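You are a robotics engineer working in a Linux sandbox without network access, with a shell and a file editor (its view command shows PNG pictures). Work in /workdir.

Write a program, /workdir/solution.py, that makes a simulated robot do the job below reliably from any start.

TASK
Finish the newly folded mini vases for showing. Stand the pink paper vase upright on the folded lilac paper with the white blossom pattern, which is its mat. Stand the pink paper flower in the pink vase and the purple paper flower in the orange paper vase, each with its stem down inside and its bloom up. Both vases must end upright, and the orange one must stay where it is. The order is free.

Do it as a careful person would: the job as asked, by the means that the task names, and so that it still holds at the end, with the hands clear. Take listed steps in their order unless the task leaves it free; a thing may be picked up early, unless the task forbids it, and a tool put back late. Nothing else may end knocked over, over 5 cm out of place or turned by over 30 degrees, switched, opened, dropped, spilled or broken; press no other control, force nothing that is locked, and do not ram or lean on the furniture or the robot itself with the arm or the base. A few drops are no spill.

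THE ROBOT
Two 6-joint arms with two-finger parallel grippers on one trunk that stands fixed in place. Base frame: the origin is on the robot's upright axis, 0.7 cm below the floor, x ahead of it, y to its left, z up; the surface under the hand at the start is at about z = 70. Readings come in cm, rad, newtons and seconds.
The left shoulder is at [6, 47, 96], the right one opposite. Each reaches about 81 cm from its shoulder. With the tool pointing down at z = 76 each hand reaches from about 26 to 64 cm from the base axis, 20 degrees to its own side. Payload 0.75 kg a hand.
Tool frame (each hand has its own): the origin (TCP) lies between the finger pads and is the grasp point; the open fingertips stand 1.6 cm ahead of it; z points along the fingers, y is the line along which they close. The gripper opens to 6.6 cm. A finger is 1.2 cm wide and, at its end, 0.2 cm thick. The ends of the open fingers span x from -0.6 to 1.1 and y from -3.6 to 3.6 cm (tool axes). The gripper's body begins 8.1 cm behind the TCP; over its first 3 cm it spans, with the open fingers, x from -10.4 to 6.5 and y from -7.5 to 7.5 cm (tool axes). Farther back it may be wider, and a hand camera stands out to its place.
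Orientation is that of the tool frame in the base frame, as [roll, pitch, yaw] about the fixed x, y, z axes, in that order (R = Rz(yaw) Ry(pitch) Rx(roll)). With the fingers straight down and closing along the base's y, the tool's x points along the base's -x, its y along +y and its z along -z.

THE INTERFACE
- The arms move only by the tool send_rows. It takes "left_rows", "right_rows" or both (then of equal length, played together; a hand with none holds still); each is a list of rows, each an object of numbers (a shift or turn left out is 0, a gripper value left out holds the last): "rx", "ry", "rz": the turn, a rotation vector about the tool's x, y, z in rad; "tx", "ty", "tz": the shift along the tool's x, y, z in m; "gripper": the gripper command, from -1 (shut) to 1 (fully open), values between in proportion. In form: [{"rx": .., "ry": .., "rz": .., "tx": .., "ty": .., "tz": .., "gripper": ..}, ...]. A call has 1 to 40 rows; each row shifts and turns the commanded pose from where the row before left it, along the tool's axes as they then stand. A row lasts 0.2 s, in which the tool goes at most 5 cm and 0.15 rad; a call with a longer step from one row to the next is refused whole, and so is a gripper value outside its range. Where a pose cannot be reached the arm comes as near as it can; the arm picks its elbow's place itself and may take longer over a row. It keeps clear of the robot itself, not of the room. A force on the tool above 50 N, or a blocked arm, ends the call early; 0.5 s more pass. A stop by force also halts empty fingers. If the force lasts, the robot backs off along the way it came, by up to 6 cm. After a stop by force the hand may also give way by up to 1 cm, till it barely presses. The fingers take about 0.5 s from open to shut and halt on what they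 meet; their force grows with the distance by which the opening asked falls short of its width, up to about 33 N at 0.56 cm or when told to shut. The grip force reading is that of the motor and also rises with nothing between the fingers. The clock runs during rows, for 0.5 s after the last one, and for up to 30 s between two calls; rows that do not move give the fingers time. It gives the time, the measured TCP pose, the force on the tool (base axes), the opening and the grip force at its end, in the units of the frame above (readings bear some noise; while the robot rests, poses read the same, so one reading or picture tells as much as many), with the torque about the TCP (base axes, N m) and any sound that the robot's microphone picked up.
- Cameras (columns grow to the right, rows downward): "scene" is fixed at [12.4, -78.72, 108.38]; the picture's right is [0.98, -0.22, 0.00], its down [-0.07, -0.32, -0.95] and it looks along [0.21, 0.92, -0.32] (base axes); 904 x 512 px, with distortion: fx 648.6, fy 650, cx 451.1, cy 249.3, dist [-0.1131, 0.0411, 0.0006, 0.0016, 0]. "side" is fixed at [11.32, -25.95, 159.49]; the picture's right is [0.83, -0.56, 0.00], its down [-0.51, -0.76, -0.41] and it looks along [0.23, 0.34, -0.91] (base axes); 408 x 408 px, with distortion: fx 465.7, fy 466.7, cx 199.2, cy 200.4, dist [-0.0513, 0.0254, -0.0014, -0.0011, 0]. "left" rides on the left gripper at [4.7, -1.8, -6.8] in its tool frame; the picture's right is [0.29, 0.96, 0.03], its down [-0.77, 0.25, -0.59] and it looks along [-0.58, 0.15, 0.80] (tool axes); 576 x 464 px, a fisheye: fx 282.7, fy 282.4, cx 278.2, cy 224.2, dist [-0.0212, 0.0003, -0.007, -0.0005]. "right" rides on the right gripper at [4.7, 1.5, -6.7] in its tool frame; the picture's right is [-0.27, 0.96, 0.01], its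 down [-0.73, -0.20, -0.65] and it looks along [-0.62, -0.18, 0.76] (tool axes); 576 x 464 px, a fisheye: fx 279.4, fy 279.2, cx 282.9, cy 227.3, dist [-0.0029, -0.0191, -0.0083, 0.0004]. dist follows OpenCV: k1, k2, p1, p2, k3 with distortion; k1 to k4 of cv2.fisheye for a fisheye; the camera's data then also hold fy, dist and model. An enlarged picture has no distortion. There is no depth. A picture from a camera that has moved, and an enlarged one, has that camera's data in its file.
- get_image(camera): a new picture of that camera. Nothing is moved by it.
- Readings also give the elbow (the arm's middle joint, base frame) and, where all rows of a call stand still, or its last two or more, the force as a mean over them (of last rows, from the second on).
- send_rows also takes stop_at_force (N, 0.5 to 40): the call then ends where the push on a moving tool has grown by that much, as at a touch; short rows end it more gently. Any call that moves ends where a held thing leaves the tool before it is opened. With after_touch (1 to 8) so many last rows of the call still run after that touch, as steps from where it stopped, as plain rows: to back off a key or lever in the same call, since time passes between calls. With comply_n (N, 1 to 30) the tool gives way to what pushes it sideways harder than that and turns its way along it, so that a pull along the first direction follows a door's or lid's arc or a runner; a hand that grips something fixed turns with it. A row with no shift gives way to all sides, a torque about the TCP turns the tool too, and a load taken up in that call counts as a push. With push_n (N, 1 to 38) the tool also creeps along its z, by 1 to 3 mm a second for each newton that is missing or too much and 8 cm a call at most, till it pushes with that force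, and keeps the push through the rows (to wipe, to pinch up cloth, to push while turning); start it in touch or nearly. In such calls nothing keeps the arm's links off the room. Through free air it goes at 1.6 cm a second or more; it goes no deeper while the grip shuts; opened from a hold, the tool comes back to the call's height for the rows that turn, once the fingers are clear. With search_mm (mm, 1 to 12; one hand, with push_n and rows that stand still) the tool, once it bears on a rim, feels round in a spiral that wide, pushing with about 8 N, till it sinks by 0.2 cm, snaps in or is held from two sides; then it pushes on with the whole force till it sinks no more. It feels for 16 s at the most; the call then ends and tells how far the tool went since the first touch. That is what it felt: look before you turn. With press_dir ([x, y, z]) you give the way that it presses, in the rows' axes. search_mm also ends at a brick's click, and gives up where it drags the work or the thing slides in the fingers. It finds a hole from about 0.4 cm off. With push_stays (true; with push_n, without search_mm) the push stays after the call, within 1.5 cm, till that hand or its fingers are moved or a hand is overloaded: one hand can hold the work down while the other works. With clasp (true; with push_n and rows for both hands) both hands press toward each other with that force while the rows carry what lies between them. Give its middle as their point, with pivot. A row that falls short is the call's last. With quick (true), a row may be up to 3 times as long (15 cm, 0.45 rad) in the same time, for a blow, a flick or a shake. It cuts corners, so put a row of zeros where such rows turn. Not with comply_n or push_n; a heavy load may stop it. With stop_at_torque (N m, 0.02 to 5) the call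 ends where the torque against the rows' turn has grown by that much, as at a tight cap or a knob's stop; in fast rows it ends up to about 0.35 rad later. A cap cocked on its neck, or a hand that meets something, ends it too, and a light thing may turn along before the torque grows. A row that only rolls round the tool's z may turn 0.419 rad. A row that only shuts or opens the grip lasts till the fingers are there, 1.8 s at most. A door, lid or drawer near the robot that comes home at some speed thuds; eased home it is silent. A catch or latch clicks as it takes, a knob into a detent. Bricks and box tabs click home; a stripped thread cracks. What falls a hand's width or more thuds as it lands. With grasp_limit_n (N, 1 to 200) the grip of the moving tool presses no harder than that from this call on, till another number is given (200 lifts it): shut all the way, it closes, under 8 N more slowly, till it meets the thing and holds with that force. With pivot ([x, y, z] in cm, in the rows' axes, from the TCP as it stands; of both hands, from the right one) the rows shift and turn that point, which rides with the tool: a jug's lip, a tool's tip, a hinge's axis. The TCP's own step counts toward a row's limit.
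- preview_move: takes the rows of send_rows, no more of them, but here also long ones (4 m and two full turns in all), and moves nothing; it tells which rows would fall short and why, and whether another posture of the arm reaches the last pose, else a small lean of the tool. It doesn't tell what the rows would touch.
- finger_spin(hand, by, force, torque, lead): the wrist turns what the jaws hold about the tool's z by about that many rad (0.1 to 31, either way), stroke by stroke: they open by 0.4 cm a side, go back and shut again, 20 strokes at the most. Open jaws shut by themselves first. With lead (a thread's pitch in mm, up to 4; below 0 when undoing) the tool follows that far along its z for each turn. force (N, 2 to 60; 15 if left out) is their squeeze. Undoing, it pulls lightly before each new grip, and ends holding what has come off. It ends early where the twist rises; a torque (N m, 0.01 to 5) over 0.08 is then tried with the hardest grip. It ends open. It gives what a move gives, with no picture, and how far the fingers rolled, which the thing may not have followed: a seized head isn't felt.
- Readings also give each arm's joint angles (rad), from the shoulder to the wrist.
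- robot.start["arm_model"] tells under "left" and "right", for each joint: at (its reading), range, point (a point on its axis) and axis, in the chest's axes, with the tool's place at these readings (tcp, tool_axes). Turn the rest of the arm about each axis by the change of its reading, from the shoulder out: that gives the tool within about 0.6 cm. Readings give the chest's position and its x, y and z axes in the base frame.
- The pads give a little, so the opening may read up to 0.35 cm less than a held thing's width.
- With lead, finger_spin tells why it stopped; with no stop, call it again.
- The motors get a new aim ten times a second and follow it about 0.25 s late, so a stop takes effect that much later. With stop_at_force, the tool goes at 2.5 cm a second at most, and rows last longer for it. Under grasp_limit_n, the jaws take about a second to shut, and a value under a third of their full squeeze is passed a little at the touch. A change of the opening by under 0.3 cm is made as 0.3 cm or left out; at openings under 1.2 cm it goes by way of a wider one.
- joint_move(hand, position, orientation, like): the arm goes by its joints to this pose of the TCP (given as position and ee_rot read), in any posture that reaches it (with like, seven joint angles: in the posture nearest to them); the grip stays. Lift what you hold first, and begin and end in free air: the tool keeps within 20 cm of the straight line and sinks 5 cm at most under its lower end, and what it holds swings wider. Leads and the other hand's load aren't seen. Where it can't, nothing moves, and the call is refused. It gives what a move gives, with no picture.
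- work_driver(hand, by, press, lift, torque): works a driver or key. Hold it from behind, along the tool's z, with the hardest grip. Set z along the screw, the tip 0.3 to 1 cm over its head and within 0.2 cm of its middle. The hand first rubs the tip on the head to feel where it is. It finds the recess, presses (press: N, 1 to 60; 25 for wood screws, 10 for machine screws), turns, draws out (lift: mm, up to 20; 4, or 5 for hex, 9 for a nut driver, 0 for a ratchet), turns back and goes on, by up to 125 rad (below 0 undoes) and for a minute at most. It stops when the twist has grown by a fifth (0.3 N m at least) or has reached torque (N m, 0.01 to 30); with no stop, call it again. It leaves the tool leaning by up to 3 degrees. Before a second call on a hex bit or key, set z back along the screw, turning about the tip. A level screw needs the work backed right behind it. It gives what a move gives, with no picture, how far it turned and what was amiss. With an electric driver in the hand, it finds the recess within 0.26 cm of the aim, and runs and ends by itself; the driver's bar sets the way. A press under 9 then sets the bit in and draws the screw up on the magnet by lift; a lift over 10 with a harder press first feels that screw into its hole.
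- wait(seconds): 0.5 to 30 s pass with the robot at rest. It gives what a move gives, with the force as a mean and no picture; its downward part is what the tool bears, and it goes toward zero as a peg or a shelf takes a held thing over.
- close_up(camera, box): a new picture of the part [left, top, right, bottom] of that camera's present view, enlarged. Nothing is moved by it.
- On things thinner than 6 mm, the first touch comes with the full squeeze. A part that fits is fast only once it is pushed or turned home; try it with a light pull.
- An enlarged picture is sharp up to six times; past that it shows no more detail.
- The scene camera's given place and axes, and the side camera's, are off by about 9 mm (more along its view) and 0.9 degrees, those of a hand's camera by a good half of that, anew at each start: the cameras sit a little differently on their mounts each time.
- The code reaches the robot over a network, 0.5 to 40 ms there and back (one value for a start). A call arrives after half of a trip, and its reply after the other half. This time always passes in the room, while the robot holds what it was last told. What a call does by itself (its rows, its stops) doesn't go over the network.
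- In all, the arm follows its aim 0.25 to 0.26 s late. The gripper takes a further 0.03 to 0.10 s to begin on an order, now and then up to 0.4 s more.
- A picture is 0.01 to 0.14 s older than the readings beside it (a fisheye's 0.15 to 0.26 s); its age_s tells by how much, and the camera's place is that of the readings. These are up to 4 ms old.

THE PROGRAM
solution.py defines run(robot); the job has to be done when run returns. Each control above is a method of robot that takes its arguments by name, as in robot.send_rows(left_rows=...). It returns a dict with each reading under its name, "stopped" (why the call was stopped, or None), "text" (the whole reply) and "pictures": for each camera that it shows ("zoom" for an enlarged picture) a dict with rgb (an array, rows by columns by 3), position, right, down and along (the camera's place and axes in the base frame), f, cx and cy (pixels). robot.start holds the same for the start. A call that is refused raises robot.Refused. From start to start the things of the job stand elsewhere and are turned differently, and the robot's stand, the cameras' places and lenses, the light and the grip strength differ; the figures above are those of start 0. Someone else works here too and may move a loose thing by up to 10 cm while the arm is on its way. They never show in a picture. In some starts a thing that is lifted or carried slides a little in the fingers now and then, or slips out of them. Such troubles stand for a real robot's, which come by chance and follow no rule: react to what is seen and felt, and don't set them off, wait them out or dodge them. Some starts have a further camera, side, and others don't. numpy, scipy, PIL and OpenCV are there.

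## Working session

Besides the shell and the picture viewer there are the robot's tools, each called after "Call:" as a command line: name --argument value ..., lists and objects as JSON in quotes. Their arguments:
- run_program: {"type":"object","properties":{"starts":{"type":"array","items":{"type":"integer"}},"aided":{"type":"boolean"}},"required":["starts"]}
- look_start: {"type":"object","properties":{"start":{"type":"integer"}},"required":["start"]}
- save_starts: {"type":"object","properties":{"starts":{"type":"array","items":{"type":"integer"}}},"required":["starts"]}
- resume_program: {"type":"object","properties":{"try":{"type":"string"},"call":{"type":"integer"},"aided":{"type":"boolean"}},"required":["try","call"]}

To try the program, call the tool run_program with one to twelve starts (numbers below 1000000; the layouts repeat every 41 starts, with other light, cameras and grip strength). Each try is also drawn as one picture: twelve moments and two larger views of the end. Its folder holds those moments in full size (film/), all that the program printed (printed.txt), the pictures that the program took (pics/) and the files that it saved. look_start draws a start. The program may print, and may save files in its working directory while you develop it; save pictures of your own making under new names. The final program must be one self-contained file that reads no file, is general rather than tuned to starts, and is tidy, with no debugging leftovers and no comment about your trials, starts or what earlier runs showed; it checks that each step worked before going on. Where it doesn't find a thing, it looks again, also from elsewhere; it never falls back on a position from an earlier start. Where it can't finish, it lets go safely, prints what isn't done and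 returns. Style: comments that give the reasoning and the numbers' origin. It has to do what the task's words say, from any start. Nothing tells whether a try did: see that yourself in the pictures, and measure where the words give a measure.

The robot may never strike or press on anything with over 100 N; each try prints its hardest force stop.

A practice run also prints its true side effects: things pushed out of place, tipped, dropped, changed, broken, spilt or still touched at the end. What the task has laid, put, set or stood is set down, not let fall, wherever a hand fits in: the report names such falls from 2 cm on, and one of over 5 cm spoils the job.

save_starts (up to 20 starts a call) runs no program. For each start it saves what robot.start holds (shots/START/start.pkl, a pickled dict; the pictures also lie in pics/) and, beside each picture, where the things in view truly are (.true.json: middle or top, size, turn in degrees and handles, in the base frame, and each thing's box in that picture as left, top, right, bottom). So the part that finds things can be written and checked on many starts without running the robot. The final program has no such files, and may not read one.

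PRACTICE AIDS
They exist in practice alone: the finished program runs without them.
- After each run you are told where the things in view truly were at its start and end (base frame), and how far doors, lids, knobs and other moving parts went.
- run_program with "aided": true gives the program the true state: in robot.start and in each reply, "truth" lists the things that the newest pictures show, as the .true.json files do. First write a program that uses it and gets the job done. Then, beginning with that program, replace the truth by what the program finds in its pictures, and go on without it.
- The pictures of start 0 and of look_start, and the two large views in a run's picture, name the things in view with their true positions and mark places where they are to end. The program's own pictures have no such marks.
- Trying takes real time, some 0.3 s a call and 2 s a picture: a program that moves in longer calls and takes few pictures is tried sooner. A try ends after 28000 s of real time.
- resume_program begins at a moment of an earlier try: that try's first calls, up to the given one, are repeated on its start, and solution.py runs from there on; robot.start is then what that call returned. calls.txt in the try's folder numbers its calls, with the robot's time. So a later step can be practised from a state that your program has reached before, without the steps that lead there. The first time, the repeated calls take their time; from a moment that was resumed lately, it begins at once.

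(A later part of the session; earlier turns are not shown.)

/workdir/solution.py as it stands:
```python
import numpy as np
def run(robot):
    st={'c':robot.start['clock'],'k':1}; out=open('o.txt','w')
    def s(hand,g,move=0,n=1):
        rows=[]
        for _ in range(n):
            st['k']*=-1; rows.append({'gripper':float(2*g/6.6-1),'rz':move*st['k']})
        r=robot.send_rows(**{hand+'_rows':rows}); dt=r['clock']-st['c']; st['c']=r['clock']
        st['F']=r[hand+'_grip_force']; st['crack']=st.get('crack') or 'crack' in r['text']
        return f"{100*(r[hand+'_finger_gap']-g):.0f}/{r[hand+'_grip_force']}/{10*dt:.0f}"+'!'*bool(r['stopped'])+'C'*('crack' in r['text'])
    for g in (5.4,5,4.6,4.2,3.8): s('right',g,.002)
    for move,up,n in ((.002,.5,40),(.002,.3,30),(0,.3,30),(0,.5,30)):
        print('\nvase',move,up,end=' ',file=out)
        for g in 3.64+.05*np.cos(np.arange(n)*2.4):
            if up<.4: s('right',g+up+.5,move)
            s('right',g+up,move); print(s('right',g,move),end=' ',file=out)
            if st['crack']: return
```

```bash
cd /workdir && cat src/6_plan.py
```

```text
# ---------------------------------------------------------------------------------------------
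# Choosing grips, goals and routes
# ---------------------------------------------------------------------------------------------

STANDOFF = 7.0      # a hand stops this far from a thing to look: past its top, with 3 cm to spare
BEAM = np.array([(-25, -62, 77), (17, 62, 83.5)])       # corners of the beam that bears the arms

Move = namedtuple("Move", "cost arm grip target")       # grip: the tool in the thing's frame


def backed_off(tool, distance=STANDOFF):
    """The tool drawn back half way between its own axis and straight up."""
    return shift(distance * unit(Z - tool[..., :3, 2])) @ tool


def withdrawn(tool):
    """The tool drawn back along its own axis, which frees the fingers from a thing's sides."""
    return tool @ shift(-STANDOFF * Z)


def shortfall(value, enough):
    """The cost of having less than enough: 0 if there is enough, 1 if there is nothing."""
    return np.maximum(1 - value / enough, 0) ** 2


class Planner:
    """Costs of hand poses for one arm, given where everything else now stands."""

    def __init__(self, scene, arm, ignored=()):
        self.scene, self.arm = scene, arm
        scale = scene.estimate.scale
        centres, radii = arm.other.balls(arm.other.joints, arm.other.gap)
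        # The other arm may not be calibrated yet, and a fixed camera has a stand.
        self.balls = [*zip(centres[::2], radii[::2] + 3)]
        self.balls += [(origin(camera.pose()), 10) for camera in scene.cameras if not camera.arm]
        for thing in scene.things:
            if thing.place and not thing.holder and thing not in ignored:
                self.balls += zip(scene.points(thing, thing.balls[:, :3]), thing.balls[:, 3] * scale)
        self.clutter = cKDTree(scene.clutter)

    def crowding(self, centres, radii):
        """The cost of balls being near known things, the beam or clutter."""
        gaps = length(centres - centres.clip(*BEAM))
        for centre, radius in self.balls:
            gaps = np.minimum(gaps, length(centres - centre) - radius)
        gap = (gaps - radii).min(-1)
        # The clutter is mapped on the large side, so it is shunned but not forbidden.
        loose_gap = (self.clutter.query(centres, distance_upper_bound=8)[0] - radii).min(-1)
        return 6 * shortfall(gap, 2.5) + 100 * (gap < 0) + 3 * shortfall(loose_gap, 2.5)

    def strain(self, joints, gap):
        """The cost of postures; 100 or more where the arm can't or mustn't take them."""
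        leeway = self.arm.leeway(joints)
        cost = 2 * shortfall(leeway.clip(0), 0.4) + 1000.0 * (leeway < 0)
        able = leeway >= 0
        if able.any():
            centres, radii = self.arm.balls(joints[able], gap)
            # The fingertips' four balls are left out: they are meant to come down to the table.
            height = (centres[..., 2] - radii)[:, 4:].min(-1) - self.scene.estimate.table
            cost[able] += self.crowding(centres, radii) + 6 * shortfall(height, 2.5) + 100 * (height < 0.3)
        return cost

    def cost(self, tools, gap, rise=0.0):
        """The cost of taking a thing at these tool poses or, from a rise, of setting it down."""
        stops = [tools] + ([shift(rise * Z) @ tools, withdrawn(tools)] if rise else [backed_off(tools)])
        joints = self.arm.solve(np.array(stops))
        flips = np.abs(joints - joints[0]).max((0, -1)) > 1.0
        # A margin for the corrections that the next look will bring.
        tight = self.arm.leeway(joints).min(0) < 0.08
        return self.strain(joints, gap).max(0) + 100 * flips + 8 * tight

    def route(self, goal, load=None):
        """The cheapest of several ways to a pose: straight or joint by joint, low or high."""
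        arm, scale = self.arm, self.scene.estimate.scale
        start, end = arm.tool(), arm.solve(goal)
        times = np.linspace(0, 1, 41)[1:, None]
        arch = np.sin(np.pi / 2 * np.minimum(ramp(times, 0, 0.25), ramp(times, 1, 0.75)))
        shares = (1 - np.cos(np.pi * ramp(times, 0.05, 0.95))) / 2
        straight = nudged(start, difference(goal, start) * shares)
        paths, costs = [], []
        for lift in (0, 3, 6, 10, 15, 22):
            swung = arm.joints + (end - arm.joints) * shares
            swung[:, 1:2] -= arch * lift / 50       # the shoulder lifts the hand at some 50 cm
            paths += [arm.solve(shift(arch * lift * Z) @ straight), swung]
        for path in paths:
            tools = arm.tool(path)
            cost = self.strain(path, arm.gap)
            if load:
                centres = carried(tools @ inverse(start) @ load.pose(), load.balls[:, :3] * scale)
                radii = load.balls[:, 3] * scale
                height = (centres[..., 2] - radii).min(-1) - self.scene.estimate.table
                # Clear of the table, but no higher than need be, in case it slips.
                cost += self.crowding(centres, radii + 0.5) + 6 * shortfall(height, 1.5) + height / 20
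            # A hand that is too near to something already may leave, in the way's first third.
            cost[:13] -= np.logical_and.accumulate(cost[:13] >= 100) * np.minimum(cost[:13] // 100, 3) * 100
            steps = np.abs(np.diff([arm.joints, *path], axis=0)).max(1)
            way = length(np.diff(origin(tools), axis=0)).sum()
            costs.append(cost.max() + cost.mean() + way / 100 + steps.sum() / 5 + 1000 * (steps.max() > 0.4))
        if min(costs) >= 100:
            raise Setback(f"no clear way for the {arm.name} arm")
        return paths[np.argmin(costs)]


def opening(thing, scale):
    """How far the fingers open to take a thing: 1 cm to spare on each side, if they can."""
    return min(thing.width * scale + 2.0, FULL_GAP)


def grips(thing, scale):
    """Tool poses in the thing's frame that take it as it now lies, and what each one costs."""
    down = turn(Y, np.pi) @ shift(-FINGERTIP)
    if isinstance(thing, Vase):
        # Across two faces or two edges. The fingers' ends can snag the thin wall, so the hand
        # leans and reaches past the middle. From straight above it only takes the stiffer edges.
        rounds, leans = np.meshgrid(range(8), np.radians([-65, -52, -40, -27, 0, 27, 40, 52, 65]))
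        beyond = np.where(leans == 0, 0.5, 2.7)[..., None] * scale
        poses = (shift(3.2 * scale * Z) @ turn(Z, rounds * np.pi / 4) @ turn(Y, leans)
                 @ shift(-beyond * Z) @ down)
        costs = 2 * (np.abs(leans) - 0.7) ** 2 + np.where(rounds % 2, 0, 0.3 + 100 * (leans == 0))
    else:
        # The bare stem is too thin to be pinched unharmed, so the fingers close across the stem
        # and the leaf's tip, square to the stem's bend there. Their lower corner stays 3 mm over
        # the table, whichever face of the flower is up.
        leans, sides = np.meshgrid(np.radians([-40, -25, 0, 17, 22, 28, 35]), circle(2))
        spot = shift(scale * np.array([-0.3, 0.24, 0])) @ turn(Z, 0.14)
        if thing.pose()[2, 2] < 0:
            spot = spot @ shift(STEM_DEPTH * scale * Z) @ turn(X, np.pi)
        height = 0.3 + TIP_WIDTH / 2 * np.abs(np.sin(leans))[..., None]
        poses = spot @ shift(height * Z) @ turn(Y, leans) @ turn(Z, sides) @ down
        # With its camera on the stem's side, the hand later sees the stem go into the vase.
        costs = 4 * np.maximum(np.abs(leans) - 0.4, 0) ** 2 + 0.6 * (sides > 0)
    poses, costs = poses.reshape(-1, 4, 4), costs.ravel()
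    usable = (costs < 100) & (np.abs((thing.pose() @ poses)[:, 2, 1]) < 0.4)    # closing sideways
    return poses[usable], costs[usable]


# A target offers poses for a thing, with their costs. The thing comes down to one of them in
# stages, at the heights that "rises" gives, and "look" measures the target anew at each stage.

class OnMat:
    vase, play = None, 1.0      # play: how far beside its goal a thing may start to come down

    def __init__(self, scene):
        self.scene = scene

    def poses(self, grip):
        """In the mat's middle if that can be; 1.5 mm high rather than pressed into the paper."""
        along, angles = (grid.ravel() for grid in np.meshgrid([0, -0.2, 0.2], circle(24)))
        spots = np.outer(along * self.scene.mat.length, X) + 0.15 * Z
        return self.scene.mat.pose @ shift(spots) @ turn(Z, angles), 10 * np.abs(along)

    def rises(self, grip):
        return 2.5, 1.0

    def look(self):
        return self.scene.find_mat(self.scene.overview())


class InVase:
    play = 0.25

    def __init__(self, scene, vase):
        self.scene, self.vase = scene, vase

    def at_rim(self, grip):
        """The flower's x at the rim, once the fingertips are 3 mm from it or the end from the floor."""
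        corners = carried(grip, FINGERTIP + np.outer([-0.5, 0.5], TIP_WIDTH * X))
        return min(*corners[:, 0], (STEM_END + VASE_HEIGHT - 0.2) * self.scene.estimate.scale) - 0.3

    def poses(self, grip):
        """Stem and leaf are centred in the mouth; they have most room square to its sides."""
        scale = self.scene.estimate.scale
        centred = shift((-self.at_rim(grip), -0.05 * scale, -0.5 * scale))
        mouth = self.vase.pose() @ shift(VASE_HEIGHT * scale * Z)
        return mouth @ turn(Z, circle(24)) @ STEM_DOWN @ centred, 0.3 * np.sin(2 * circle(24)) ** 2

    def rises(self, grip):
        """With the stem's end well over the rim, just over it, and inside."""
        depth = self.at_rim(grip) - STEM_END * self.scene.estimate.scale
        return depth + 3.5, depth + 1.0, depth / 2

    def look(self):
        return self.scene.locate(self.vase) and self.vase.upright()


class OnTable:
    vase, play = None, 1.0

    def __init__(self, spots, costs):
        self.spots, self.costs = spots, costs

    def poses(self, grip):
        return self.spots, self.costs

    def rises(self, grip):
        return (2.5,)

    def look(self):
        return True


def free_spots(scene, thing, resting):
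    """Poses to set a thing down in for a while, as it rested before, and their costs. They lie
    between places where things have stood, so they are surely on the table."""
    between = [a + (b - a) * share for a, b in itertools.product(scene.footholds, repeat=2)
               for share in np.linspace(0, 1, 7)]
    spots = np.unique(np.round(np.array(between) / 4) * 4, axis=0)
    poses = (shift(np.column_stack([spots, np.full(len(spots), 0.1)]))[:, None]
             @ turn(Z, circle(12)) @ shift(-origin(resting) * (X + Y)) @ resting).reshape(-1, 4, 4)
    scale = scene.estimate.scale
    centres, radii = carried(poses, thing.balls[:, :3] * scale), thing.balls[:, 3] * scale + 1
    costs = Planner(scene, thing.holder or scene.arms[0], [thing]).crowding(centres, radii)
    if scene.mat:
        costs += 5 * (scene.inside_mat(centres) + radii > 0).any(-1)
    free = costs <= max(costs.min(), 99)
    return poses[free], costs[free]


def goal_costs(planner, thing, target, grip):
    scale = planner.scene.estimate.scale
    poses, costs = target.poses(grip)
    costs = costs + planner.crowding(carried(poses, thing.balls[:, :3] * scale), thing.balls[:, 3] * scale)
    return poses, costs + planner.cost(poses @ grip, FULL_GAP, target.rises(grip)[0])


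def best_move(scene, thing, target, earlier):
    """The cheapest move to the target or, if two moves cost much less, the first of these.

    Each earlier move of this thing makes a further detour dearer, and its own grip too, so that
    the job doesn't go round in circles.
    """
    detour_cost = 3.0 * (len(earlier) + 1)
    gap = opening(thing, scene.estimate.scale)
    holds, hold_costs = grips(thing, scene.estimate.scale)
    planners = [Planner(scene, arm, [thing, target.vase]) for arm in scene.arms]
    taking = np.array([Planner(scene, arm, [thing]).cost(thing.pose() @ holds, gap)
                       for arm in scene.arms]) + hold_costs
    for move in earlier:
        same = length(difference(holds, move.grip)) < 0.05
        taking[scene.arms.index(move.arm), same] += 1.5
    putting = np.array([[goal_costs(planner, thing, target, grip)[1].min() for grip in holds]
                        for planner in planners])
    arm, hold = np.unravel_index((taking + putting).argmin(), taking.shape)
    move = Move((taking + putting).min(), scene.arms[arm], holds[hold], target)
    if move.cost > taking.min() + detour_cost:
        spots, spot_costs = free_spots(scene, thing, thing.pose())
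        there = np.array([[Planner(scene, arm, [thing]).cost(spots @ grip, gap) for grip in holds]
                          for arm in scene.arms])
        onward = spot_costs + (there + (hold_costs + putting)[..., None]).min((0, 1))
        total = taking[..., None] + there + onward + detour_cost
        if total.min() < move.cost:
            arm, hold, _ = np.unravel_index(total.argmin(), total.shape)
            move = Move(total.min(), scene.arms[arm], holds[hold], OnTable(spots, onward))
    if move.cost >= 100:
        raise Setback(f"no hand can take {thing.name} to its place")
    return move


def lookout(scene, arm, reach):
    """A pose at this distance from the shoulder from which the hand's camera faces the work,
    clear of it and of the fixed cameras' lines of sight."""
    middle = scene.middle()
    aside = np.linspace(-1.2, 1.2, 13)
    bearings = np.arctan2(*(middle - arm.shoulder)[1::-1]) + aside
    spots = arm.shoulder + reach * turn(Z, bearings)[:, :3, 0] + 8 * Z
    # The camera is toed in, to look through between the fingers.
    along = scene.camera_of(arm).mount[:3, 2]
    headings = np.arctan2(*(middle - spots).T[1::-1]) - np.arctan2(along[1], -along[0])
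    tools = shift(spots) @ turn(Z, headings) @ turn(Y, np.pi - 0.3)
    joints = arm.solve(tools)
    centres, radii = arm.balls(joints, FULL_GAP)
    ends = [middle] + [origin(thing.pose()) for thing in scene.things if thing.place]
    sights = np.concatenate([np.linspace(origin(camera.pose()), end, 40) for end in ends
                             for camera in scene.cameras if not camera.arm])
    view = (cKDTree(sights).query(centres)[0] - radii).min(-1)
    costs = (Planner(scene, arm).strain(joints, FULL_GAP) + 3 * shortfall(view, 10)
             + 8 * shortfall(length((spots - middle)[:, :2]), 40) + 0.5 * aside ** 2)
    return tools[costs.argmin()]
```

```bash
cd /workdir && cat src/7_job.py; cat dev/hook.py; cat dev/mk.sh; cat dev/brief.sh
```

```text
# ---------------------------------------------------------------------------------------------
# The job
# ---------------------------------------------------------------------------------------------

TRIES = 7       # rounds for each of the three steps
VANTAGES = (24, 33, 42)     # distances of the lookouts from the shoulders


def apart(pose, other):
    """How far a thing has moved, with its turn counted at 5 cm from its middle."""
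    return length(difference(pose, other) * (1, 1, 1, 5, 5, 5))


def persist(action, *arguments):
    """Repeat a harmless short move that a stop has cut off."""
    for _ in range(3):
        with contextlib.suppress(Setback):
            return action(*arguments)


class Job:
    def __init__(self, robot):
        self.estimate = Estimate()
        self.arms = [Arm(robot, name, self.estimate) for name in ("left", "right")]
        self.arms[0].other, self.arms[1].other = self.arms[::-1]
        self.scene = Scene(robot, self.estimate, self.arms)
        # The pink vase comes first, while it is still empty and steady.
        self.steps = self.scene.things[1:]
        self.moves = {thing: [] for thing in self.steps}

    def work(self):
        """Look at the whole table and do the next thing that is due, till nothing is."""
        tries, doubts = dict.fromkeys(self.steps, 0), 0
        while True:
            self.stand_back(VANTAGES[doubts % len(VANTAGES)])
            self.scene.survey()
            thing = next((t for t in self.steps if not self.done(t) and tries[t] < TRIES), None)
            if not thing:
                return
            tries[thing] += 1
            if not (thing.found and (thing.vase.found if thing.vase else self.scene.mat_found)):
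                print(f"Looking again for {thing.name} and its place.")
                doubts += 1
                continue
            try:
                self.advance(thing)
            except Setback as setback:
                print(f"Setback: {setback}.")

    def done(self, thing):
        scene, scale = self.scene, self.estimate.scale
        if not thing.found:
            return False
        if not thing.vase:      # its foot, 1.65 to each side, is to be on the mat
            return scene.mat and thing.upright() and scene.inside_mat(origin(thing.pose()))[0] > 1.65 * scale
        if not (thing.planted and thing.vase.found and thing.vase.upright()):
            return False
        ends = scene.points(thing, [(STEM_END, 0, STEM_DEPTH / 2), FLOWER.coloured_middle])
        end, bloom = carried(inverse(thing.vase.pose()), ends) / scale
        return length(end[:2]) < VASE_RADIUS + 0.7 and end[2] < VASE_HEIGHT / 2 < VASE_HEIGHT < bloom[2]

    def report(self):
        undone = [f"{thing.name} is not seen standing "
                  + (f"in {thing.vase.name}" if thing.vase else "on its mat")
                  for thing in self.steps if not self.done(thing)]
        print("Not done: " + "; ".join(undone) + "." if undone else "Both vases are ready for showing.")

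    def advance(self, thing):
        """Move a thing to its place, or at least to a handier one."""
        scene = self.scene
        if thing.vase and (thing.planted or not thing.vase.upright()):
            raise Setback(f"{thing.name} cannot be stood in {thing.vase.name} as they are")
        target = InVase(scene, thing.vase) if thing.vase else OnMat(scene)
        move = best_move(scene, thing, target, self.moves[thing])
        self.moves[thing].append(move)
        resting = thing.pose()
        self.take(move.arm, thing, move.grip)
        # What cannot be brought there is put aside; what cannot be put aside is simply lowered.
        for attempt in range(5):
            target = move.target if attempt < 3 else OnTable(*free_spots(scene, thing, resting))
            try:
                self.bring(thing, target)
                thing.planted = bool(target.vase)
                break
            except Setback as setback:
                print(f"Setback: {setback}.")
            if not thing.holder:
                break
        else:
            self.lower(thing)
        self.release(move.arm, thing)

    def travel(self, arm, goal, load=None):
        arm.follow(Planner(self.scene, arm).route(goal, load), BRISK * 0.7 if load else BRISK)

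    def stand_back(self, reach):
        """Bring both hands to their lookouts; one may have to wait for the other to make room."""
        for arm in 2 * self.arms:
            goal = lookout(self.scene, arm, reach)
            if length(origin(goal) - origin(arm.tool())) > 6:
                with contextlib.suppress(Setback):
                    self.travel(arm, goal)

    def take(self, arm, thing, grip):
        scene, gap = self.scene, opening(thing, self.estimate.scale)
        arm.open_to(FULL_GAP)
        self.travel(arm, backed_off(thing.pose() @ grip))
        scene.sight_fingers(arm)
        clear, higher = arm.tool(), 0.0
        try:
            for _ in range(3):
                arm.open_to(gap)
                for distance in (2.5, 0.0, 0.0):        # the last look is with the fingers in place
                    before = thing.pose()
                    if not scene.locate(thing) and distance or apart(thing.pose(), before) > 2:
                        raise Setback(f"{thing.name} is no longer where it was")
                    arm.settle(shift(higher * Z) @ backed_off(thing.pose() @ grip, distance))
                felt = arm.pinch(thing.width * self.estimate.scale)
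                lying = thing.place
                if felt:
                    thing.place = Place(self.estimate, thing.pose(), [1] * 6, arm)
                else:
                    arm.open_to(gap)
                persist(arm.glide, shift(2.5 * Z) @ arm.tool())
                if felt and self.check_hold(thing) or thing.holder:
                    return
                thing.place = lying
                # Fingers that felt something yet lift nothing have dragged on the table;
                # those that felt nothing have passed over the leaf.
                higher += 0.15 if felt else -0.15
            raise Setback(f"{thing.name} does not come up with the hand")
        except Setback:
            persist(arm.glide, clear)
            raise

    def check_hold(self, thing):
        """Measure how a thing sits in the hand. False if it isn't seen there; it has lost its
        holder then, unless it is still felt."""
        scene, arm = self.scene, thing.holder
        if scene.look(thing):
            gaps = (length(scene.points(thing, thing.balls[:, :3]) - carried(arm.tool(), FINGERTIP))
                    - thing.balls[:, 3] * self.estimate.scale)
            if gaps.min() < 0.7 and (scene.height(thing) > 0.6 or arm.squeeze > TOUCHING):
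                return True
        if thing.found or arm.squeeze < TOUCHING:
            thing.place = Place(self.estimate, thing.pose(), [1] * 6)
        return False

    def bring(self, thing, target):
        """Carry a held thing over the target and lower it in stages, ready to be let go."""
        arm = thing.holder
        grip = inverse(thing.pose()) @ arm.tool()
        poses, costs = goal_costs(Planner(self.scene, arm, [target.vase]), thing, target, grip)
        if costs.min() >= 100:
            raise Setback(f"{thing.name} cannot be brought there as it sits in the hand")
        goal = poses[costs.argmin()]
        above = shift(target.rises(grip)[0] * Z) @ goal @ grip
        try:
            self.travel(arm, above, thing)
            self.descend(thing, target, goal)
        except Setback:
            if thing.holder and self.check_hold(thing) or thing.holder:
                persist(arm.glide, shift(max(above[2, 3] - arm.tool()[2, 3], 0) * Z) @ arm.tool())
            raise

    def descend(self, thing, target, goal):
        arm, stage = thing.holder, 0
        for _ in range(8):
            if not self.check_hold(thing):
                raise Setback(f"{thing.name} is not seen in the {arm.name} hand")
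            in_view = target.look()
            grip = inverse(thing.pose()) @ arm.tool()
            poses, rises = target.poses(grip)[0], (*target.rises(grip), 0.0)
            if not in_view or apart(poses, goal).min() > 3:
                raise Setback(f"the place for {thing.name} is no longer where it was")
            goal = poses[apart(poses, goal).argmin()]
            # From the first stage to the second there is nothing in the way; below, it must be in line.
            if stage == 0 or length(difference(goal, thing.pose()) * (1, 1, 0, 4, 4, 0)) < target.play:
                stage += 1
            arm.settle(shift(rises[stage] * Z) @ goal @ grip)
            if not rises[stage]:
                return
        raise Setback(f"{thing.name} does not come into line with its place")

    def lower(self, thing):
        """Lower a held thing straight down, as far as nothing is in the way."""
        scene, arm = self.scene, thing.holder
        drops = np.linspace(0, scene.height(thing) - 0.2, 30)[:, None] * Z
        centres = scene.points(thing, thing.balls[:, :3]) - drops[:, None]
        planner = Planner(scene, arm)
        costs = (planner.crowding(centres, thing.balls[:, 3] * self.estimate.scale)
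                 + planner.strain(arm.solve(shift(-drops) @ arm.tool()), arm.gap))
        free = np.logical_and.accumulate(costs < 100).sum()
        if free:
            persist(arm.glide, shift(-drops[free - 1]) @ arm.tool())

    def release(self, arm, thing):
        thing.place = Place(self.estimate, thing.pose(), [1] * 6)
        arm.open_to(FULL_GAP)
        for goal in (withdrawn(arm.tool()), backed_off(arm.tool())):
            if arm.line(goal) is not None:
                return persist(arm.glide, goal)


def run(robot):
    job = Job(robot)
    job.work()
    job.report()


# ======================= DEV HOOK (not part of the solution) =======================
import time as _time, pickle as _pickle, os as _os, traceback as _tb
_L = dict(f=None, n=0, clock=0.0, truth={}, ims=[], k=0)
def _log(*a):
    _L['f'].write(f"[{_L['n']:3d} {_L['clock']:5.0f}] " + ' '.join(str(x) for x in a) + '\n'); _L['f'].flush()
def _r(v, d=2): return np.round(np.asarray(v, float), d).tolist()
class _Robot:
    def __init__(s, r):
        s._r = r; s.Refused = r.Refused; s.start = r.start; s._t(r.start)
    def _t(s, rep):
        for t in rep.get('truth') or []:
            if 'centre' in t: _L['truth'][t['name']] = t
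    def __getattr__(s, n):
        f = getattr(s._r, n)
        def g(**k):
            _L['n'] += 1
            try: rep = f(**k)
            except s.Refused as e:
                _log('REFUSED', n, e); raise
            _L['clock'] = rep.get('clock', _L['clock']); s._t(rep)
            if 'left_position' in rep: _L['last'] = rep
            if rep.get('stopped'): _log('STOPPED', rep['stopped'], '|', rep['text'][:600])
            elif n in ('send_rows', 'joint_move'):
                extra = [l for l in rep['text'].split('\n') if any(w in l.lower() for w in ('sound', 'heard', 'short', 'thud', 'click'))]
                if extra: _log('TEXT', extra)
            return rep
        return g
def _wrap(cls, name):
    def deco(fn):
        old = getattr(cls, name)
        setattr(cls, name, lambda self, *a, **k: fn(old, self, *a, **k))
    return deco
def _overlay(fitter, fit, label):
    im = np.ascontiguousarray(fitter.picture.data['rgb']).copy()
    if fit:
        own, _, _ = fitter.outline(fit.pose)
        for p in fitter.picture.project(carried(fit.pose, own)):
            if np.abs(p).max() < 5000: cv2.circle(im, (int(p[0]), int(p[1])), 1, (0, 255, 255), -1)
    h, w = im.shape[:2]; m = min(h, w); im = cv2.resize(im[(h-m)//2:(h+m)//2, (w-m)//2:(w+m)//2], (300, 300), interpolation=cv2.INTER_AREA)
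    cv2.putText(im, f"{_L['n']} {label}" + (f" {fit.seen:.2f} {fit.match:.2f}" if fit else ''), (3, 14), 0, .45, (255, 255, 0), 1)
    _os.makedirs('ov', exist_ok=True); _L['k'] += 1
    cv2.imwrite(f"ov/{_L['n']:03d}_{_L['k']:03d}.jpg", im[..., ::-1])
@_wrap(OutlineFitter, 'best')
def _(old, self, g, slack):
    fit = old(self, g, slack); _overlay(self, fit, '')
    _L.setdefault('fits', []).append(f"#{_L['n']}:" + (f"{fit.seen:.2f}/{fit.match:.2f}" if fit else '-'))
    return fit
def _fits():
    s = ' '.join(_L.get('fits', [])); _L['fits'] = []; return s
@_wrap(Scene, 'note')
def _(old, self, thing, fits, *a, **k):
    ok = old(self, thing, fits, *a, **k)
    msg = f"  note {thing.name[4:]} {'held ' if thing.holder else ''}{'planted ' if thing.planted else ''}{ok} [{_fits()}]"
    if ok:
        c = self.points(thing, [thing.shape.middle])[0]; P = thing.pose()
        msg += ' err ' + ' '.join(f"{s.camera.name}:{s.error:.1f}" for s in self.estimate.sightings if s.place is thing.place) + f" of {len(fits)} at {_r(c,1)} tilt {np.degrees(np.arccos(P[2,2].clip(-1,1))):.0f}"
        t = _L['truth'].get(thing.name[4:].replace(' ', ' paper '))
        if t: msg += f" TRUE off {_r(c - t['centre'],1)} tilt {t.get('tilt')}"
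        if thing.holder:
            g = inverse(P) @ thing.holder.tool(); msg += f" tip {_r(carried(g, FINGERTIP)[0])} z {_r(g[:3,2])} F {thing.holder.squeeze}"
    _log(msg); return ok
@_wrap(Scene, 'sight_fingers')
def _(old, self, arm):
    n = len(self.estimate.sightings); r = old(self, arm)
    _log('  fingers', _fits(), [round(s.error, 1) for s in self.estimate.sightings[n:]]); return r
@_wrap(Scene, 'find_mat')
def _(old, self, pics):
    ok = old(self, pics); t = _L['truth'].get('lilac blossom paper')
    _log('  mat', ok, self.mat and (_r(origin(self.mat.pose), 1), round(self.mat.length, 1), t and ('TRUE off', _r(origin(self.mat.pose) - t['centre'], 1)))); return ok
@_wrap(Scene, 'survey')
def _(old, self, *a, **k):
    _log('SURVEY'); r = old(self, *a, **k); _log(f'  table {self.estimate.table:.2f} scale {self.estimate.scale:.3f} clutter {len(self.clutter)}'); return r
@_wrap(Arm, 'settle')
def _(old, self, goal, *a, **k):
    n = _L['n']; r = old(self, goal, *a, **k)
    _log('  settle', _L['n'] - n, 'calls; off', _r(carried(self.tool(), FINGERTIP)[0] - carried(goal, FINGERTIP)[0]), 'F', _L['last'][self.name + '_ft_force']); return r
@_wrap(Arm, 'follow')
def _(old, self, path, *a, **k):
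    q0, a0 = self.joints, self.aim
    try: return old(self, path, *a, **k)
    finally: _L.setdefault('mv', []).append((self.name, _L['n'], q0, a0, np.atleast_2d(path)[-1], self.aim, self.joints))
@_wrap(Arm, 'set_fingers')
def _(old, self, gap):
    g0 = self.gap; r = old(self, gap); _L['ask'] = gap
    if gap < g0 or self.squeeze > .3: _L.setdefault('fg', []).append(f"{'^' * int(gap > g0)}{self.gap / self.estimate.scale:.2f}:{self.squeeze}")
    return r
@_wrap(Arm, 'pinch')
def _(old, self, w):
    _L['fg'] = []; r = old(self, w)
    low = carried(self.tool(), finger_shape(self.gap).points)[:, 2].min() - self.estimate.table
    _log('  pinch', ' '.join(_L['fg'][-4:]), r, f"d {self.gap - _L['ask']:.2f} low {low:.2f}"); return r
@_wrap(Job, 'travel')
def _(old, self, arm, goal, *a, **k):
    r = old(self, arm, goal, *a, **k); _log('  travel', arm.name, _r(origin(goal), 1), 'off', _r(difference(arm.tool(), goal)[:3]), 'q', _r(arm.joints)); return r
_bm = best_move
def best_move(scene, thing, *a, **k):
    t = _time.process_time(); m = _bm(scene, thing, *a, **k)
    _log('MOVE', thing.name, m.arm.name, type(m.target).__name__, f'cost {m.cost:.1f}', 'z', _r(m.grip[:3, 2]), 'x', _r(m.grip[:3, 0]), f'{_time.process_time() - t:.1f}s'); return m
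@_wrap(Job, '__init__')
def _(old, self, robot):
    old(self, robot); _L['job'] = self
_print = print
def print(*a): _print(*a); _log('PRINT', *a)
_run = run
def run(robot):
    _L['f'] = open('log.txt', 'w'); t = _time.time()
    try: _run(_Robot(robot))
    except Exception: _log('CRASH', _tb.format_exc()); _print('CRASH')
    finally:
        _log('END real', round(_time.time() - t), 'cpu', round(_time.process_time()))
        _pickle.dump(_L.get('mv'), open('mv.pkl', 'wb'))
        np.save('clutter.npy', _L['job'].scene.clutter)
#!/bin/bash
# usage: mk.sh [hook files...]
cd /workdir
cat src/*.py | sed -e :a -e '/^\n*$/{$d;N;ba' -e '}' > dev/sol.py
cat dev/sol.py "$@" > solution.py
python -m py_compile solution.py && wc -l dev/sol.py
#!/bin/bash
# usage: brief.sh RUNNO
for d in /workdir/runs/$1_start*; do echo "== $(basename $d)"; grep -E "PRINT|MOVE|TEXT|STOP|CRASH|REFUSED|pinch|END" $d/log.txt | grep -v "ready for" | sed -E 's/ z \[.*//; s/\[ *([0-9]+) +[0-9]+\] */\1 /; s/; the commanded.*//; s/MOVE the //; s/pinch.* ([^ ]+ [^ ]+ (True|False))/p \1/; s/PRINT //; s/ True//' | cut -c1-140 | tr '\n' '|'; echo; done
```

```bash
cd /workdir && cat src/2_vision.py src/3_estimate.py; cat solution.py | head -80
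```

```text
# ---------------------------------------------------------------------------------------------
# Pictures and outline fitting
# ---------------------------------------------------------------------------------------------

# Hue (degrees), its half range and the least saturation of each paper, with the table as white.
# The ranges end short of the red (about 4), yellow (53) and lilac (-59) things around.
COLOURS = {"pink": (-21, 20, 0.24), "purple": (-95, 22, 0.27), "orange": (28, 14, 0.45),
           "green": (86, 28, 0.24)}


class Picture:
    def __init__(self, data):
        self.data = data
        self.focal = np.array([data["f"], data.get("fy", data["f"])])
        self.centre = np.array([data["cx"], data["cy"]])
        self.size = np.array(data["rgb"].shape[1::-1])
        rgb = cv2.GaussianBlur(data["rgb"].astype(np.float32), (0, 0), 0.8)
        self.rgb = rgb / self.table_colour(rgb[::4, ::4].reshape(-1, 3))
        self.hue, self.saturation, self.value = cv2.split(cv2.cvtColor(self.rgb, cv2.COLOR_RGB2HSV))
        self.masks = {}

    @staticmethod
    def table_colour(pixels):
        """The table is the bright, nearly grey surface: dividing by it removes the colour cast."""
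        high, low = pixels.max(1), pixels.min(1)
        grey = (high - low < 0.3 * high) & (high > 0.4 * np.percentile(high, 97))
        unclipped = grey & (high < 250)
        if unclipped.sum() > 0.3 * grey.sum():
            grey = unclipped
        if not grey.any():
            return np.float32(200)
        return np.median(pixels[grey & (high >= np.median(high[grey]))], 0)

    def mask(self, name):
        """How much each pixel belongs to a class, from 0 to 1."""
        if name not in self.masks:
            if name == "robot":
                mask = ramp(self.value, 0.5, 0.35) * ramp(self.saturation, 0.4, 0.3)
            elif name == "finger":
                mask = ramp(self.value, 0.7, 0.3)
            elif name == "mouth":
                mask = ramp(self.value, 0.55, 0.2) * ramp(self.saturation, 0.15, 0.3)
            else:
                hue, spread, least = COLOURS[name]
                away = np.abs((self.hue - hue + 180) % 360 - 180)
                mask = (ramp(away, spread + 4, spread - 4) * ramp(self.value, 0.04, 0.08)
                        * ramp(self.saturation, least - 0.08, least + 0.08))
            self.masks[name] = mask.astype(np.float32)
        return self.masks[name]

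    def project(self, points):
        """Pixels of points in the camera's frame (x right, y down, z along)."""
        flat = points[..., :2] / np.maximum(points[..., 2:], 0.1)
        model, k = self.data.get("model"), self.data.get("dist")
        if model == "fisheye":
            aside = length(points[..., :2])[..., None] + 1e-9
            angle = np.minimum(np.arctan2(aside, points[..., 2:]), 1.4)
            flat = points[..., :2] / aside * angle * np.polyval([*k[::-1], 1], angle ** 2)
        elif model:
            flat = flat * np.polyval([k[1], k[0], 1], length(flat)[..., None] ** 2)
        return flat * self.focal + self.centre

    def ray(self, pixel):
        """The direction, in the camera's frame, that a pixel of a whole picture looks in."""
        flat = ((np.asarray(pixel) - self.centre) / self.focal).reshape(1, 1, 2)
        lens = cv2.fisheye if self.data.get("model") == "fisheye" else cv2
        dist = np.array(self.data.get("dist", [0.0] * 4), float)
        return unit(np.append(lens.undistortPoints(flat, np.eye(3), dist).ravel(), 1))

    def holds(self, pixels, border=0):
        return ((pixels >= border) & (pixels <= self.size - 1 - border)).all(-1)


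def sampled(image, pixels):
    return cv2.remap(image, pixels.astype(np.float32), None, cv2.INTER_LINEAR,
                     borderMode=cv2.BORDER_REPLICATE)


def paint_hull(canvas, pixels):
    hull = cv2.convexHull(np.round(np.clip(pixels, -4000, 4000) * 8).astype(np.int32))
    cv2.fillConvexPoly(canvas, hull, 1, shift=3)


# pose: the thing in the camera's frame; information: inverse covariance of a nudge of it;
# seen: share of the outline that lies on an edge; match: the same, of what the robot doesn't hide.
Fit = namedtuple("Fit", "pose information seen match")


class OutlineFitter:
    """Fits one shape to one enlarged picture."""

    def __init__(self, picture, shape, colour, scale):
        self.picture, self.shape, self.scale = picture, shape, scale
        self.parts = [(index, colour if mask == "own" else mask) for index, mask in shape.parts]

    def points(self, pose):
        return carried(pose, self.shape.points * self.scale)

    def pixels_per_cm(self, pose):
        depth = carried(pose, self.shape.middle * self.scale)[0, 2]
        return self.picture.focal[0] / max(depth, 1.0)

    def slide(self, pose, slack):
        """Shift the pose across the view to where its area covers its colours best."""
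        picture, density = self.picture, self.pixels_per_cm(pose)
        zoom = min(1.0, 6 / density)       # 6 px a cm still show the stem
        pad = int(slack * density * zoom) + 1
        size = np.maximum(np.round(picture.size * zoom), 1).astype(int)
        pixels = picture.project(self.points(pose)) * size / picture.size + pad
        hidden = cv2.resize(picture.mask("robot"), size, interpolation=cv2.INTER_AREA)
        score = 0
        for name in sorted({name for _, name in self.parts} - {"mouth"}):
            area = np.zeros(size[::-1] + 2 * pad, np.float32)
            for index, mask in self.parts:
                if mask == name:
                    paint_hull(area, pixels[index])
            ring = cv2.dilate(area, np.ones((7, 7))) - area
            found = cv2.resize(picture.mask(name), size, interpolation=cv2.INTER_AREA)
            # Its colour inside counts for it, any other against it; the robot's black is neutral.
            inside = found - 0.5 * np.clip(1 - found - hidden, 0, 1)
            score = (score + cv2.matchTemplate(area, inside, cv2.TM_CCORR)
                     - 0.6 * cv2.matchTemplate(ring, found, cv2.TM_CCORR))
        row, column = np.unravel_index(score.argmax(), score.shape)
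        offset = np.array([pad - column, pad - row, 0]) / zoom / density
        return score.max() / zoom ** 2, shift(offset) @ pose

    def outline(self, pose):
        """Points every 1.5 mm round the outline: own place, outward normal in the picture, mask."""
        picture = self.picture
        corners = picture.project(self.points(pose))
        covered = np.zeros(picture.size[::-1], np.uint8)
        edges = []
        for index, mask in self.parts:
            hull = index[cv2.convexHull(corners[index].astype(np.float32), returnPoints=False)[:, 0]]
            edges += [(a, b, mask) for a, b in zip(hull, np.roll(hull, -1))]
            if mask != "mouth":
                paint_hull(covered, corners[hull])
        first, last, masks = map(np.array, zip(*edges))
        along = corners[last] - corners[first]
        counts = np.round(length(along) / (0.15 * self.pixels_per_cm(pose))).clip(0, 60).astype(int)
        edge = np.repeat(np.arange(len(edges)), counts)
        share = np.concatenate([(np.arange(n) + 0.5) / max(n, 1) for n in counts])[:, None]
        own = self.shape.points[first[edge]] * (1 - share) + self.shape.points[last[edge]] * share
        normals = unit(along[edge, ::-1] * (1, -1))
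        beside = np.round(picture.project(carried(pose, own * self.scale)) + 2 * normals)
        column, row = beside.clip(0, picture.size - 1).astype(int).T
        free = (covered[row, column] == 0) | (masks[edge] == "mouth") | ~picture.holds(beside)
        keep = free & self.shape.shows(own)
        return own[keep] * self.scale, normals[keep], masks[edge][keep]

    def edges_near(self, pixels, normals, masks, reach):
        """Along each normal, where the mask ends: that pixel, whether it does, whether in view."""
        steps = np.arange(-17, 18) * max(reach / 14, 0.7)
        lines = pixels[:, None] + steps[:, None] * normals[:, None]
        profile = np.zeros(lines.shape[:2], np.float32)
        for name in set(masks):
            profile[masks == name] = sampled(self.picture.mask(name), lines[masks == name])
        robot = sampled(self.picture.mask("robot"), lines) * (masks != "finger")[:, None]
        between = ((steps[1:] + steps[:-1]) / 2).astype(np.float32)
        window = np.array([[0.5, 0.9, 1, 0.9, 0.5]], np.float32)
        drop = cv2.filter2D(-np.diff(profile), -1, window)
        moment = cv2.filter2D(-np.diff(profile) * between, -1, window)
        best = (drop * np.exp(-0.5 * (between / max(reach, 2)) ** 2))[:, 2:-3].argmax(1) + 2
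        each = np.arange(len(best))
        offset = moment[each, best] / np.maximum(drop[each, best], 1e-3)
        inside = self.picture.holds(pixels, border=3)
        # An edge against the robot may be the robot's own, so it is left out.
        found = inside & (drop[each, best] > 0.45) & (robot[each, best + 3] < 0.5)
        return pixels + offset[:, None] * normals, found, inside & (robot[:, 20] < 0.5)

    def refine(self, guess):
        """Pull the outline onto the edges, searching ever less far; None if it finds too few."""
        pose = guess
        # A weak pull to the guess steadies what one view cannot tell: depth and tilt.
        leash = 1 / np.array([2, 2, 1 + 0.1 * guess[2, 3], 0.15, 0.15, 0.15]) ** 2
        for reach in (0.6, 0.5, 0.4, 0.3, 0.2, 0.15, 0.1, 0.1):
            own, normals, masks = self.outline(pose)
            if len(own) < 20:
                return None
            density = self.pixels_per_cm(pose)
            pixels = self.picture.project(carried(pose, own))
            edges, found, in_view = self.edges_near(pixels, normals, masks, reach * density)
            if found.sum() < 20:
                return None
            noise = max(0.05, reach / 2, 1 / density)
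            for _ in range(3):
                points = carried(pose, own)
                pixels = self.picture.project(points)
                miss = ((edges - pixels) * normals).sum(1) / density
                moved = self.picture.project(points + 0.01 * np.eye(3)[:, None]) - pixels
                slope = (moved * normals).sum(2).T / 0.01 / density
                slope = np.hstack([slope, np.cross(points - origin(pose), slope)])
                weight = found / (noise ** 2 + 2 * miss ** 2)
                information = slope.T @ (slope * weight[:, None])
                pull = slope.T @ (weight * miss) - leash * difference(pose, guess)
                pose = nudged(pose, np.linalg.solve(information + np.diag(leash), pull))
        good = (found & (np.abs(miss) < max(0.07, 1 / density))).sum()
        return Fit(pose, information, good / len(own), good / max((in_view | found).sum(), 1))

    def best(self, guesses, slack):
        """The best fit from the few guesses that cover the colours best, or None."""
        slid = sorted((self.slide(guess, slack) for guess in guesses), key=lambda pair: -pair[0])
        fits = [self.refine(pose) for score, pose in slid[:3] if score > 0]
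        return max((fit for fit in fits if fit), key=lambda fit: fit.seen, default=None)


# ---------------------------------------------------------------------------------------------
# One estimate of everything that is uncertain
# ---------------------------------------------------------------------------------------------

class Estimate:
    """Robust least squares over all sightings so far.

    The unknowns are the errors of cameras and arms, the table's height, the things' scale, and a
    place for each look at a thing, since it may have been moved between two looks.
    """

    def __init__(self):
        self.values, self.means, self.spreads = np.zeros((3, 0))
        self.sightings = []
        # Only loose guesses for a table and for mini vases; the cameras settle both.
        self.table_index = self.unknowns([10.0], [75.0])
        self.scale_index = self.unknowns([0.2], [1.05])

    table = property(lambda self: self.values[self.table_index[0]])
    scale = property(lambda self: self.values[self.scale_index[0]])

    def unknowns(self, spreads, means=0.0):
        index = len(self.values) + np.arange(len(spreads))
        means = np.broadcast_to(means, len(spreads))
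        self.values, self.means = np.append(self.values, means), np.append(self.means, means)
        self.spreads = np.append(self.spreads, spreads)
        return index

    def solve(self):
        for step in range(12):
            matrix = np.diag(self.spreads ** -2)
            pull = (self.means - self.values) / self.spreads ** 2
            for sighting in self.sightings:
                index = sighting.index
                trials = np.tile(self.values, (len(index) + 1, 1))
                trials[np.arange(len(index)) + 1, index] += 1e-5
                misses = sighting.miss(trials)
                slope = (misses[1:] - misses[0]).T / 1e-5
                # A new sighting is far off at first, so outliers are discounted only later.
                trusted = step < 2 and sighting.error is None
                weight = 1.0 if trusted else 1 / (1 + misses[0] @ misses[0] / 25)
                matrix[np.ix_(index, index)] += weight * slope.T @ slope
                pull[index] -= weight * slope.T @ misses[0]
            change = np.linalg.solve(matrix, pull)
            self.values = self.values + change
            if step >= 2 and change @ pull < 0.05:
                break
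        for sighting in self.sightings:
            sighting.error = length(sighting.miss(self.values))

    def add(self, sightings):
        """Take in new sightings, and return those that agree with the rest."""
        kept, before = list(sightings), self.values
        self.sightings += kept
        while kept:
            self.solve()
            worst = max(kept, key=lambda sighting: sighting.error)
            if worst.error < 7:       # standard deviations over six numbers; about 2.5 is usual
                break
            kept.remove(worst)
            self.sightings.remove(worst)
            self.values = before
            for sighting in kept:
                sighting.error = None
        return kept


class Place:
    """An unknown pose near a guess: over the table or, with a holder, in that arm's tool frame."""

    def __init__(self, estimate, guess, spreads, holder=None):
        self.estimate, self.holder = estimate, holder
        self.guess = inverse(holder.tool()) @ guess if holder else shift(-estimate.table * Z) @ guess
        self.own_index = estimate.unknowns(spreads)
        self.index = np.append(self.own_index, holder.index if holder else estimate.table_index)

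    def pose(self, values=None, joints=None):
        values = self.estimate.values if values is None else values
        frame = (self.holder.tool(joints, values) if self.holder
                 else shift(values[..., self.estimate.table_index] * Z))
        return frame @ nudged(self.guess, values[..., self.own_index])


class Sighting:
    """What one fit tells: the pose of a place in a camera's frame, up to the things' scale."""

    def __init__(self, camera, place, fit, scale=None):
        self.camera, self.place, self.fit, self.scale = camera, place, fit, scale
        self.camera_joints = camera.arm and camera.arm.joints
        self.holder_joints = place.holder and place.holder.joints
        self.scale_index = place.estimate.scale_index
        self.index = np.unique(np.concatenate([camera.index, place.index, self.scale_index]))
        self.error = None
        # However sharp the edges: the models are good to 0.5 % in size and half a degree, and an
        # arm's joint readings to about 0.6 mm and 0.15 degrees at the hand.
        distance, ray = length(origin(fit.pose)), unit(origin(fit.pose))
        across = 0.03
        if camera.arm is not place.holder:
            across = np.hypot(0.06, 0.0025 * distance if camera.arm else 0)
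        floor = np.diag([across ** 2] * 3 + [0.01 ** 2] * 3)
        floor[:3, :3] += np.outer(ray, ray) * (0.005 * distance) ** 2
        covariance = np.linalg.inv(fit.information + 1e-4 * np.eye(6)) + floor
        self.weights = np.linalg.inv(np.linalg.cholesky((covariance + covariance.T) / 2))

    def miss(self, values):
        pose = (inverse(self.camera.pose(values, self.camera_joints))
                @ self.place.pose(values, self.holder_joints))
        if self.scale:
            pose[..., :3, 3] *= self.scale / values[..., self.scale_index]
        return difference(pose, self.fit.pose) @ self.weights.T


class Camera:
    def __init__(self, robot, name, estimate, arm=None):
        self.robot, self.name, self.estimate, self.arm = robot, name, estimate, arm
        data = robot.start["pictures"][name]
        self.lens = Picture(data)
        given = shift(data["position"])
        axes = np.column_stack([data["right"], data["down"], data["along"]])
        given[:3, :3] = Rotation.from_matrix(axes).as_matrix()
        self.mount = inverse(arm.tool()) @ given if arm else given
        # The stated errors: 9 mm and 0.9 degrees, more along the view; half that on a hand.
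        self.own_index = estimate.unknowns([0.5, 0.5, 1.2] + [0.009] * 3 if arm
                                           else [0.7, 0.7, 1.5] + [0.014] * 3)
        self.index = np.append(self.own_index, arm.index) if arm else self.own_index

    def pose(self, values=None, joints=None):
        values = self.estimate.values if values is None else values
        pose = self.mount @ nudged(np.eye(4), values[..., self.own_index])
        return self.arm.tool(joints, values) @ pose if self.arm else pose

    def pixels(self, points):
        """Where points of the base frame fall in the whole picture, and whether they are in it."""
        points = carried(inverse(self.pose()), points)
        pixels = self.lens.project(points)
        # Beyond 58 degrees from its axis a fisheye's picture is black.
        return pixels, self.lens.holds(pixels) & (unit(points)[..., 2] > 0.53)

    def picture(self):
        return Picture(self.robot.get_image(camera=self.name)["pictures"][self.name])

    def close_up(self, points, margin):
        """An enlarged picture of these points and a margin round them; None if out of view."""
        if self.pixels(points)[1].mean() < 0.3:
            return None
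        sideways = margin * self.pose()[:3, :2].T
        pixels, _ = self.pixels(np.concatenate([points + side for side in (*sideways, *-sideways)]))
        low, high = pixels.min(0).clip(0, self.lens.size), pixels.max(0).clip(0, self.lens.size)
        try:
            reply = self.robot.close_up(camera=self.name, box=[float(v) for v in (*low, *high)])
        except self.robot.Refused:
            return None
        return Picture(reply["pictures"]["zoom"])


import numpy as np
def run(robot):
    st={'c':robot.start['clock'],'k':1}; out=open('o.txt','w')
    def s(hand,g,move=0,n=1):
        rows=[]
        for _ in range(n):
            st['k']*=-1; rows.append({'gripper':float(2*g/6.6-1),'rz':move*st['k']})
        r=robot.send_rows(**{hand+'_rows':rows}); dt=r['clock']-st['c']; st['c']=r['clock']
        st['F']=r[hand+'_grip_force']; st['crack']=st.get('crack') or 'crack' in r['text']
        return f"{100*(r[hand+'_finger_gap']-g):.0f}/{r[hand+'_grip_force']}/{10*dt:.0f}"+'!'*bool(r['stopped'])+'C'*('crack' in r['text'])
    for g in (5.4,5,4.6,4.2,3.8): s('right',g,.002)
    for move,up,n in ((.002,.5,40),(.002,.3,30),(0,.3,30),(0,.5,30)):
        print('\nvase',move,up,end=' ',file=out)
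        for g in 3.64+.05*np.cos(np.arange(n)*2.4):
            if up<.4: s('right',g+up+.5,move)
            s('right',g+up,move); print(s('right',g,move),end=' ',file=out)
            if st['crack']: return
```

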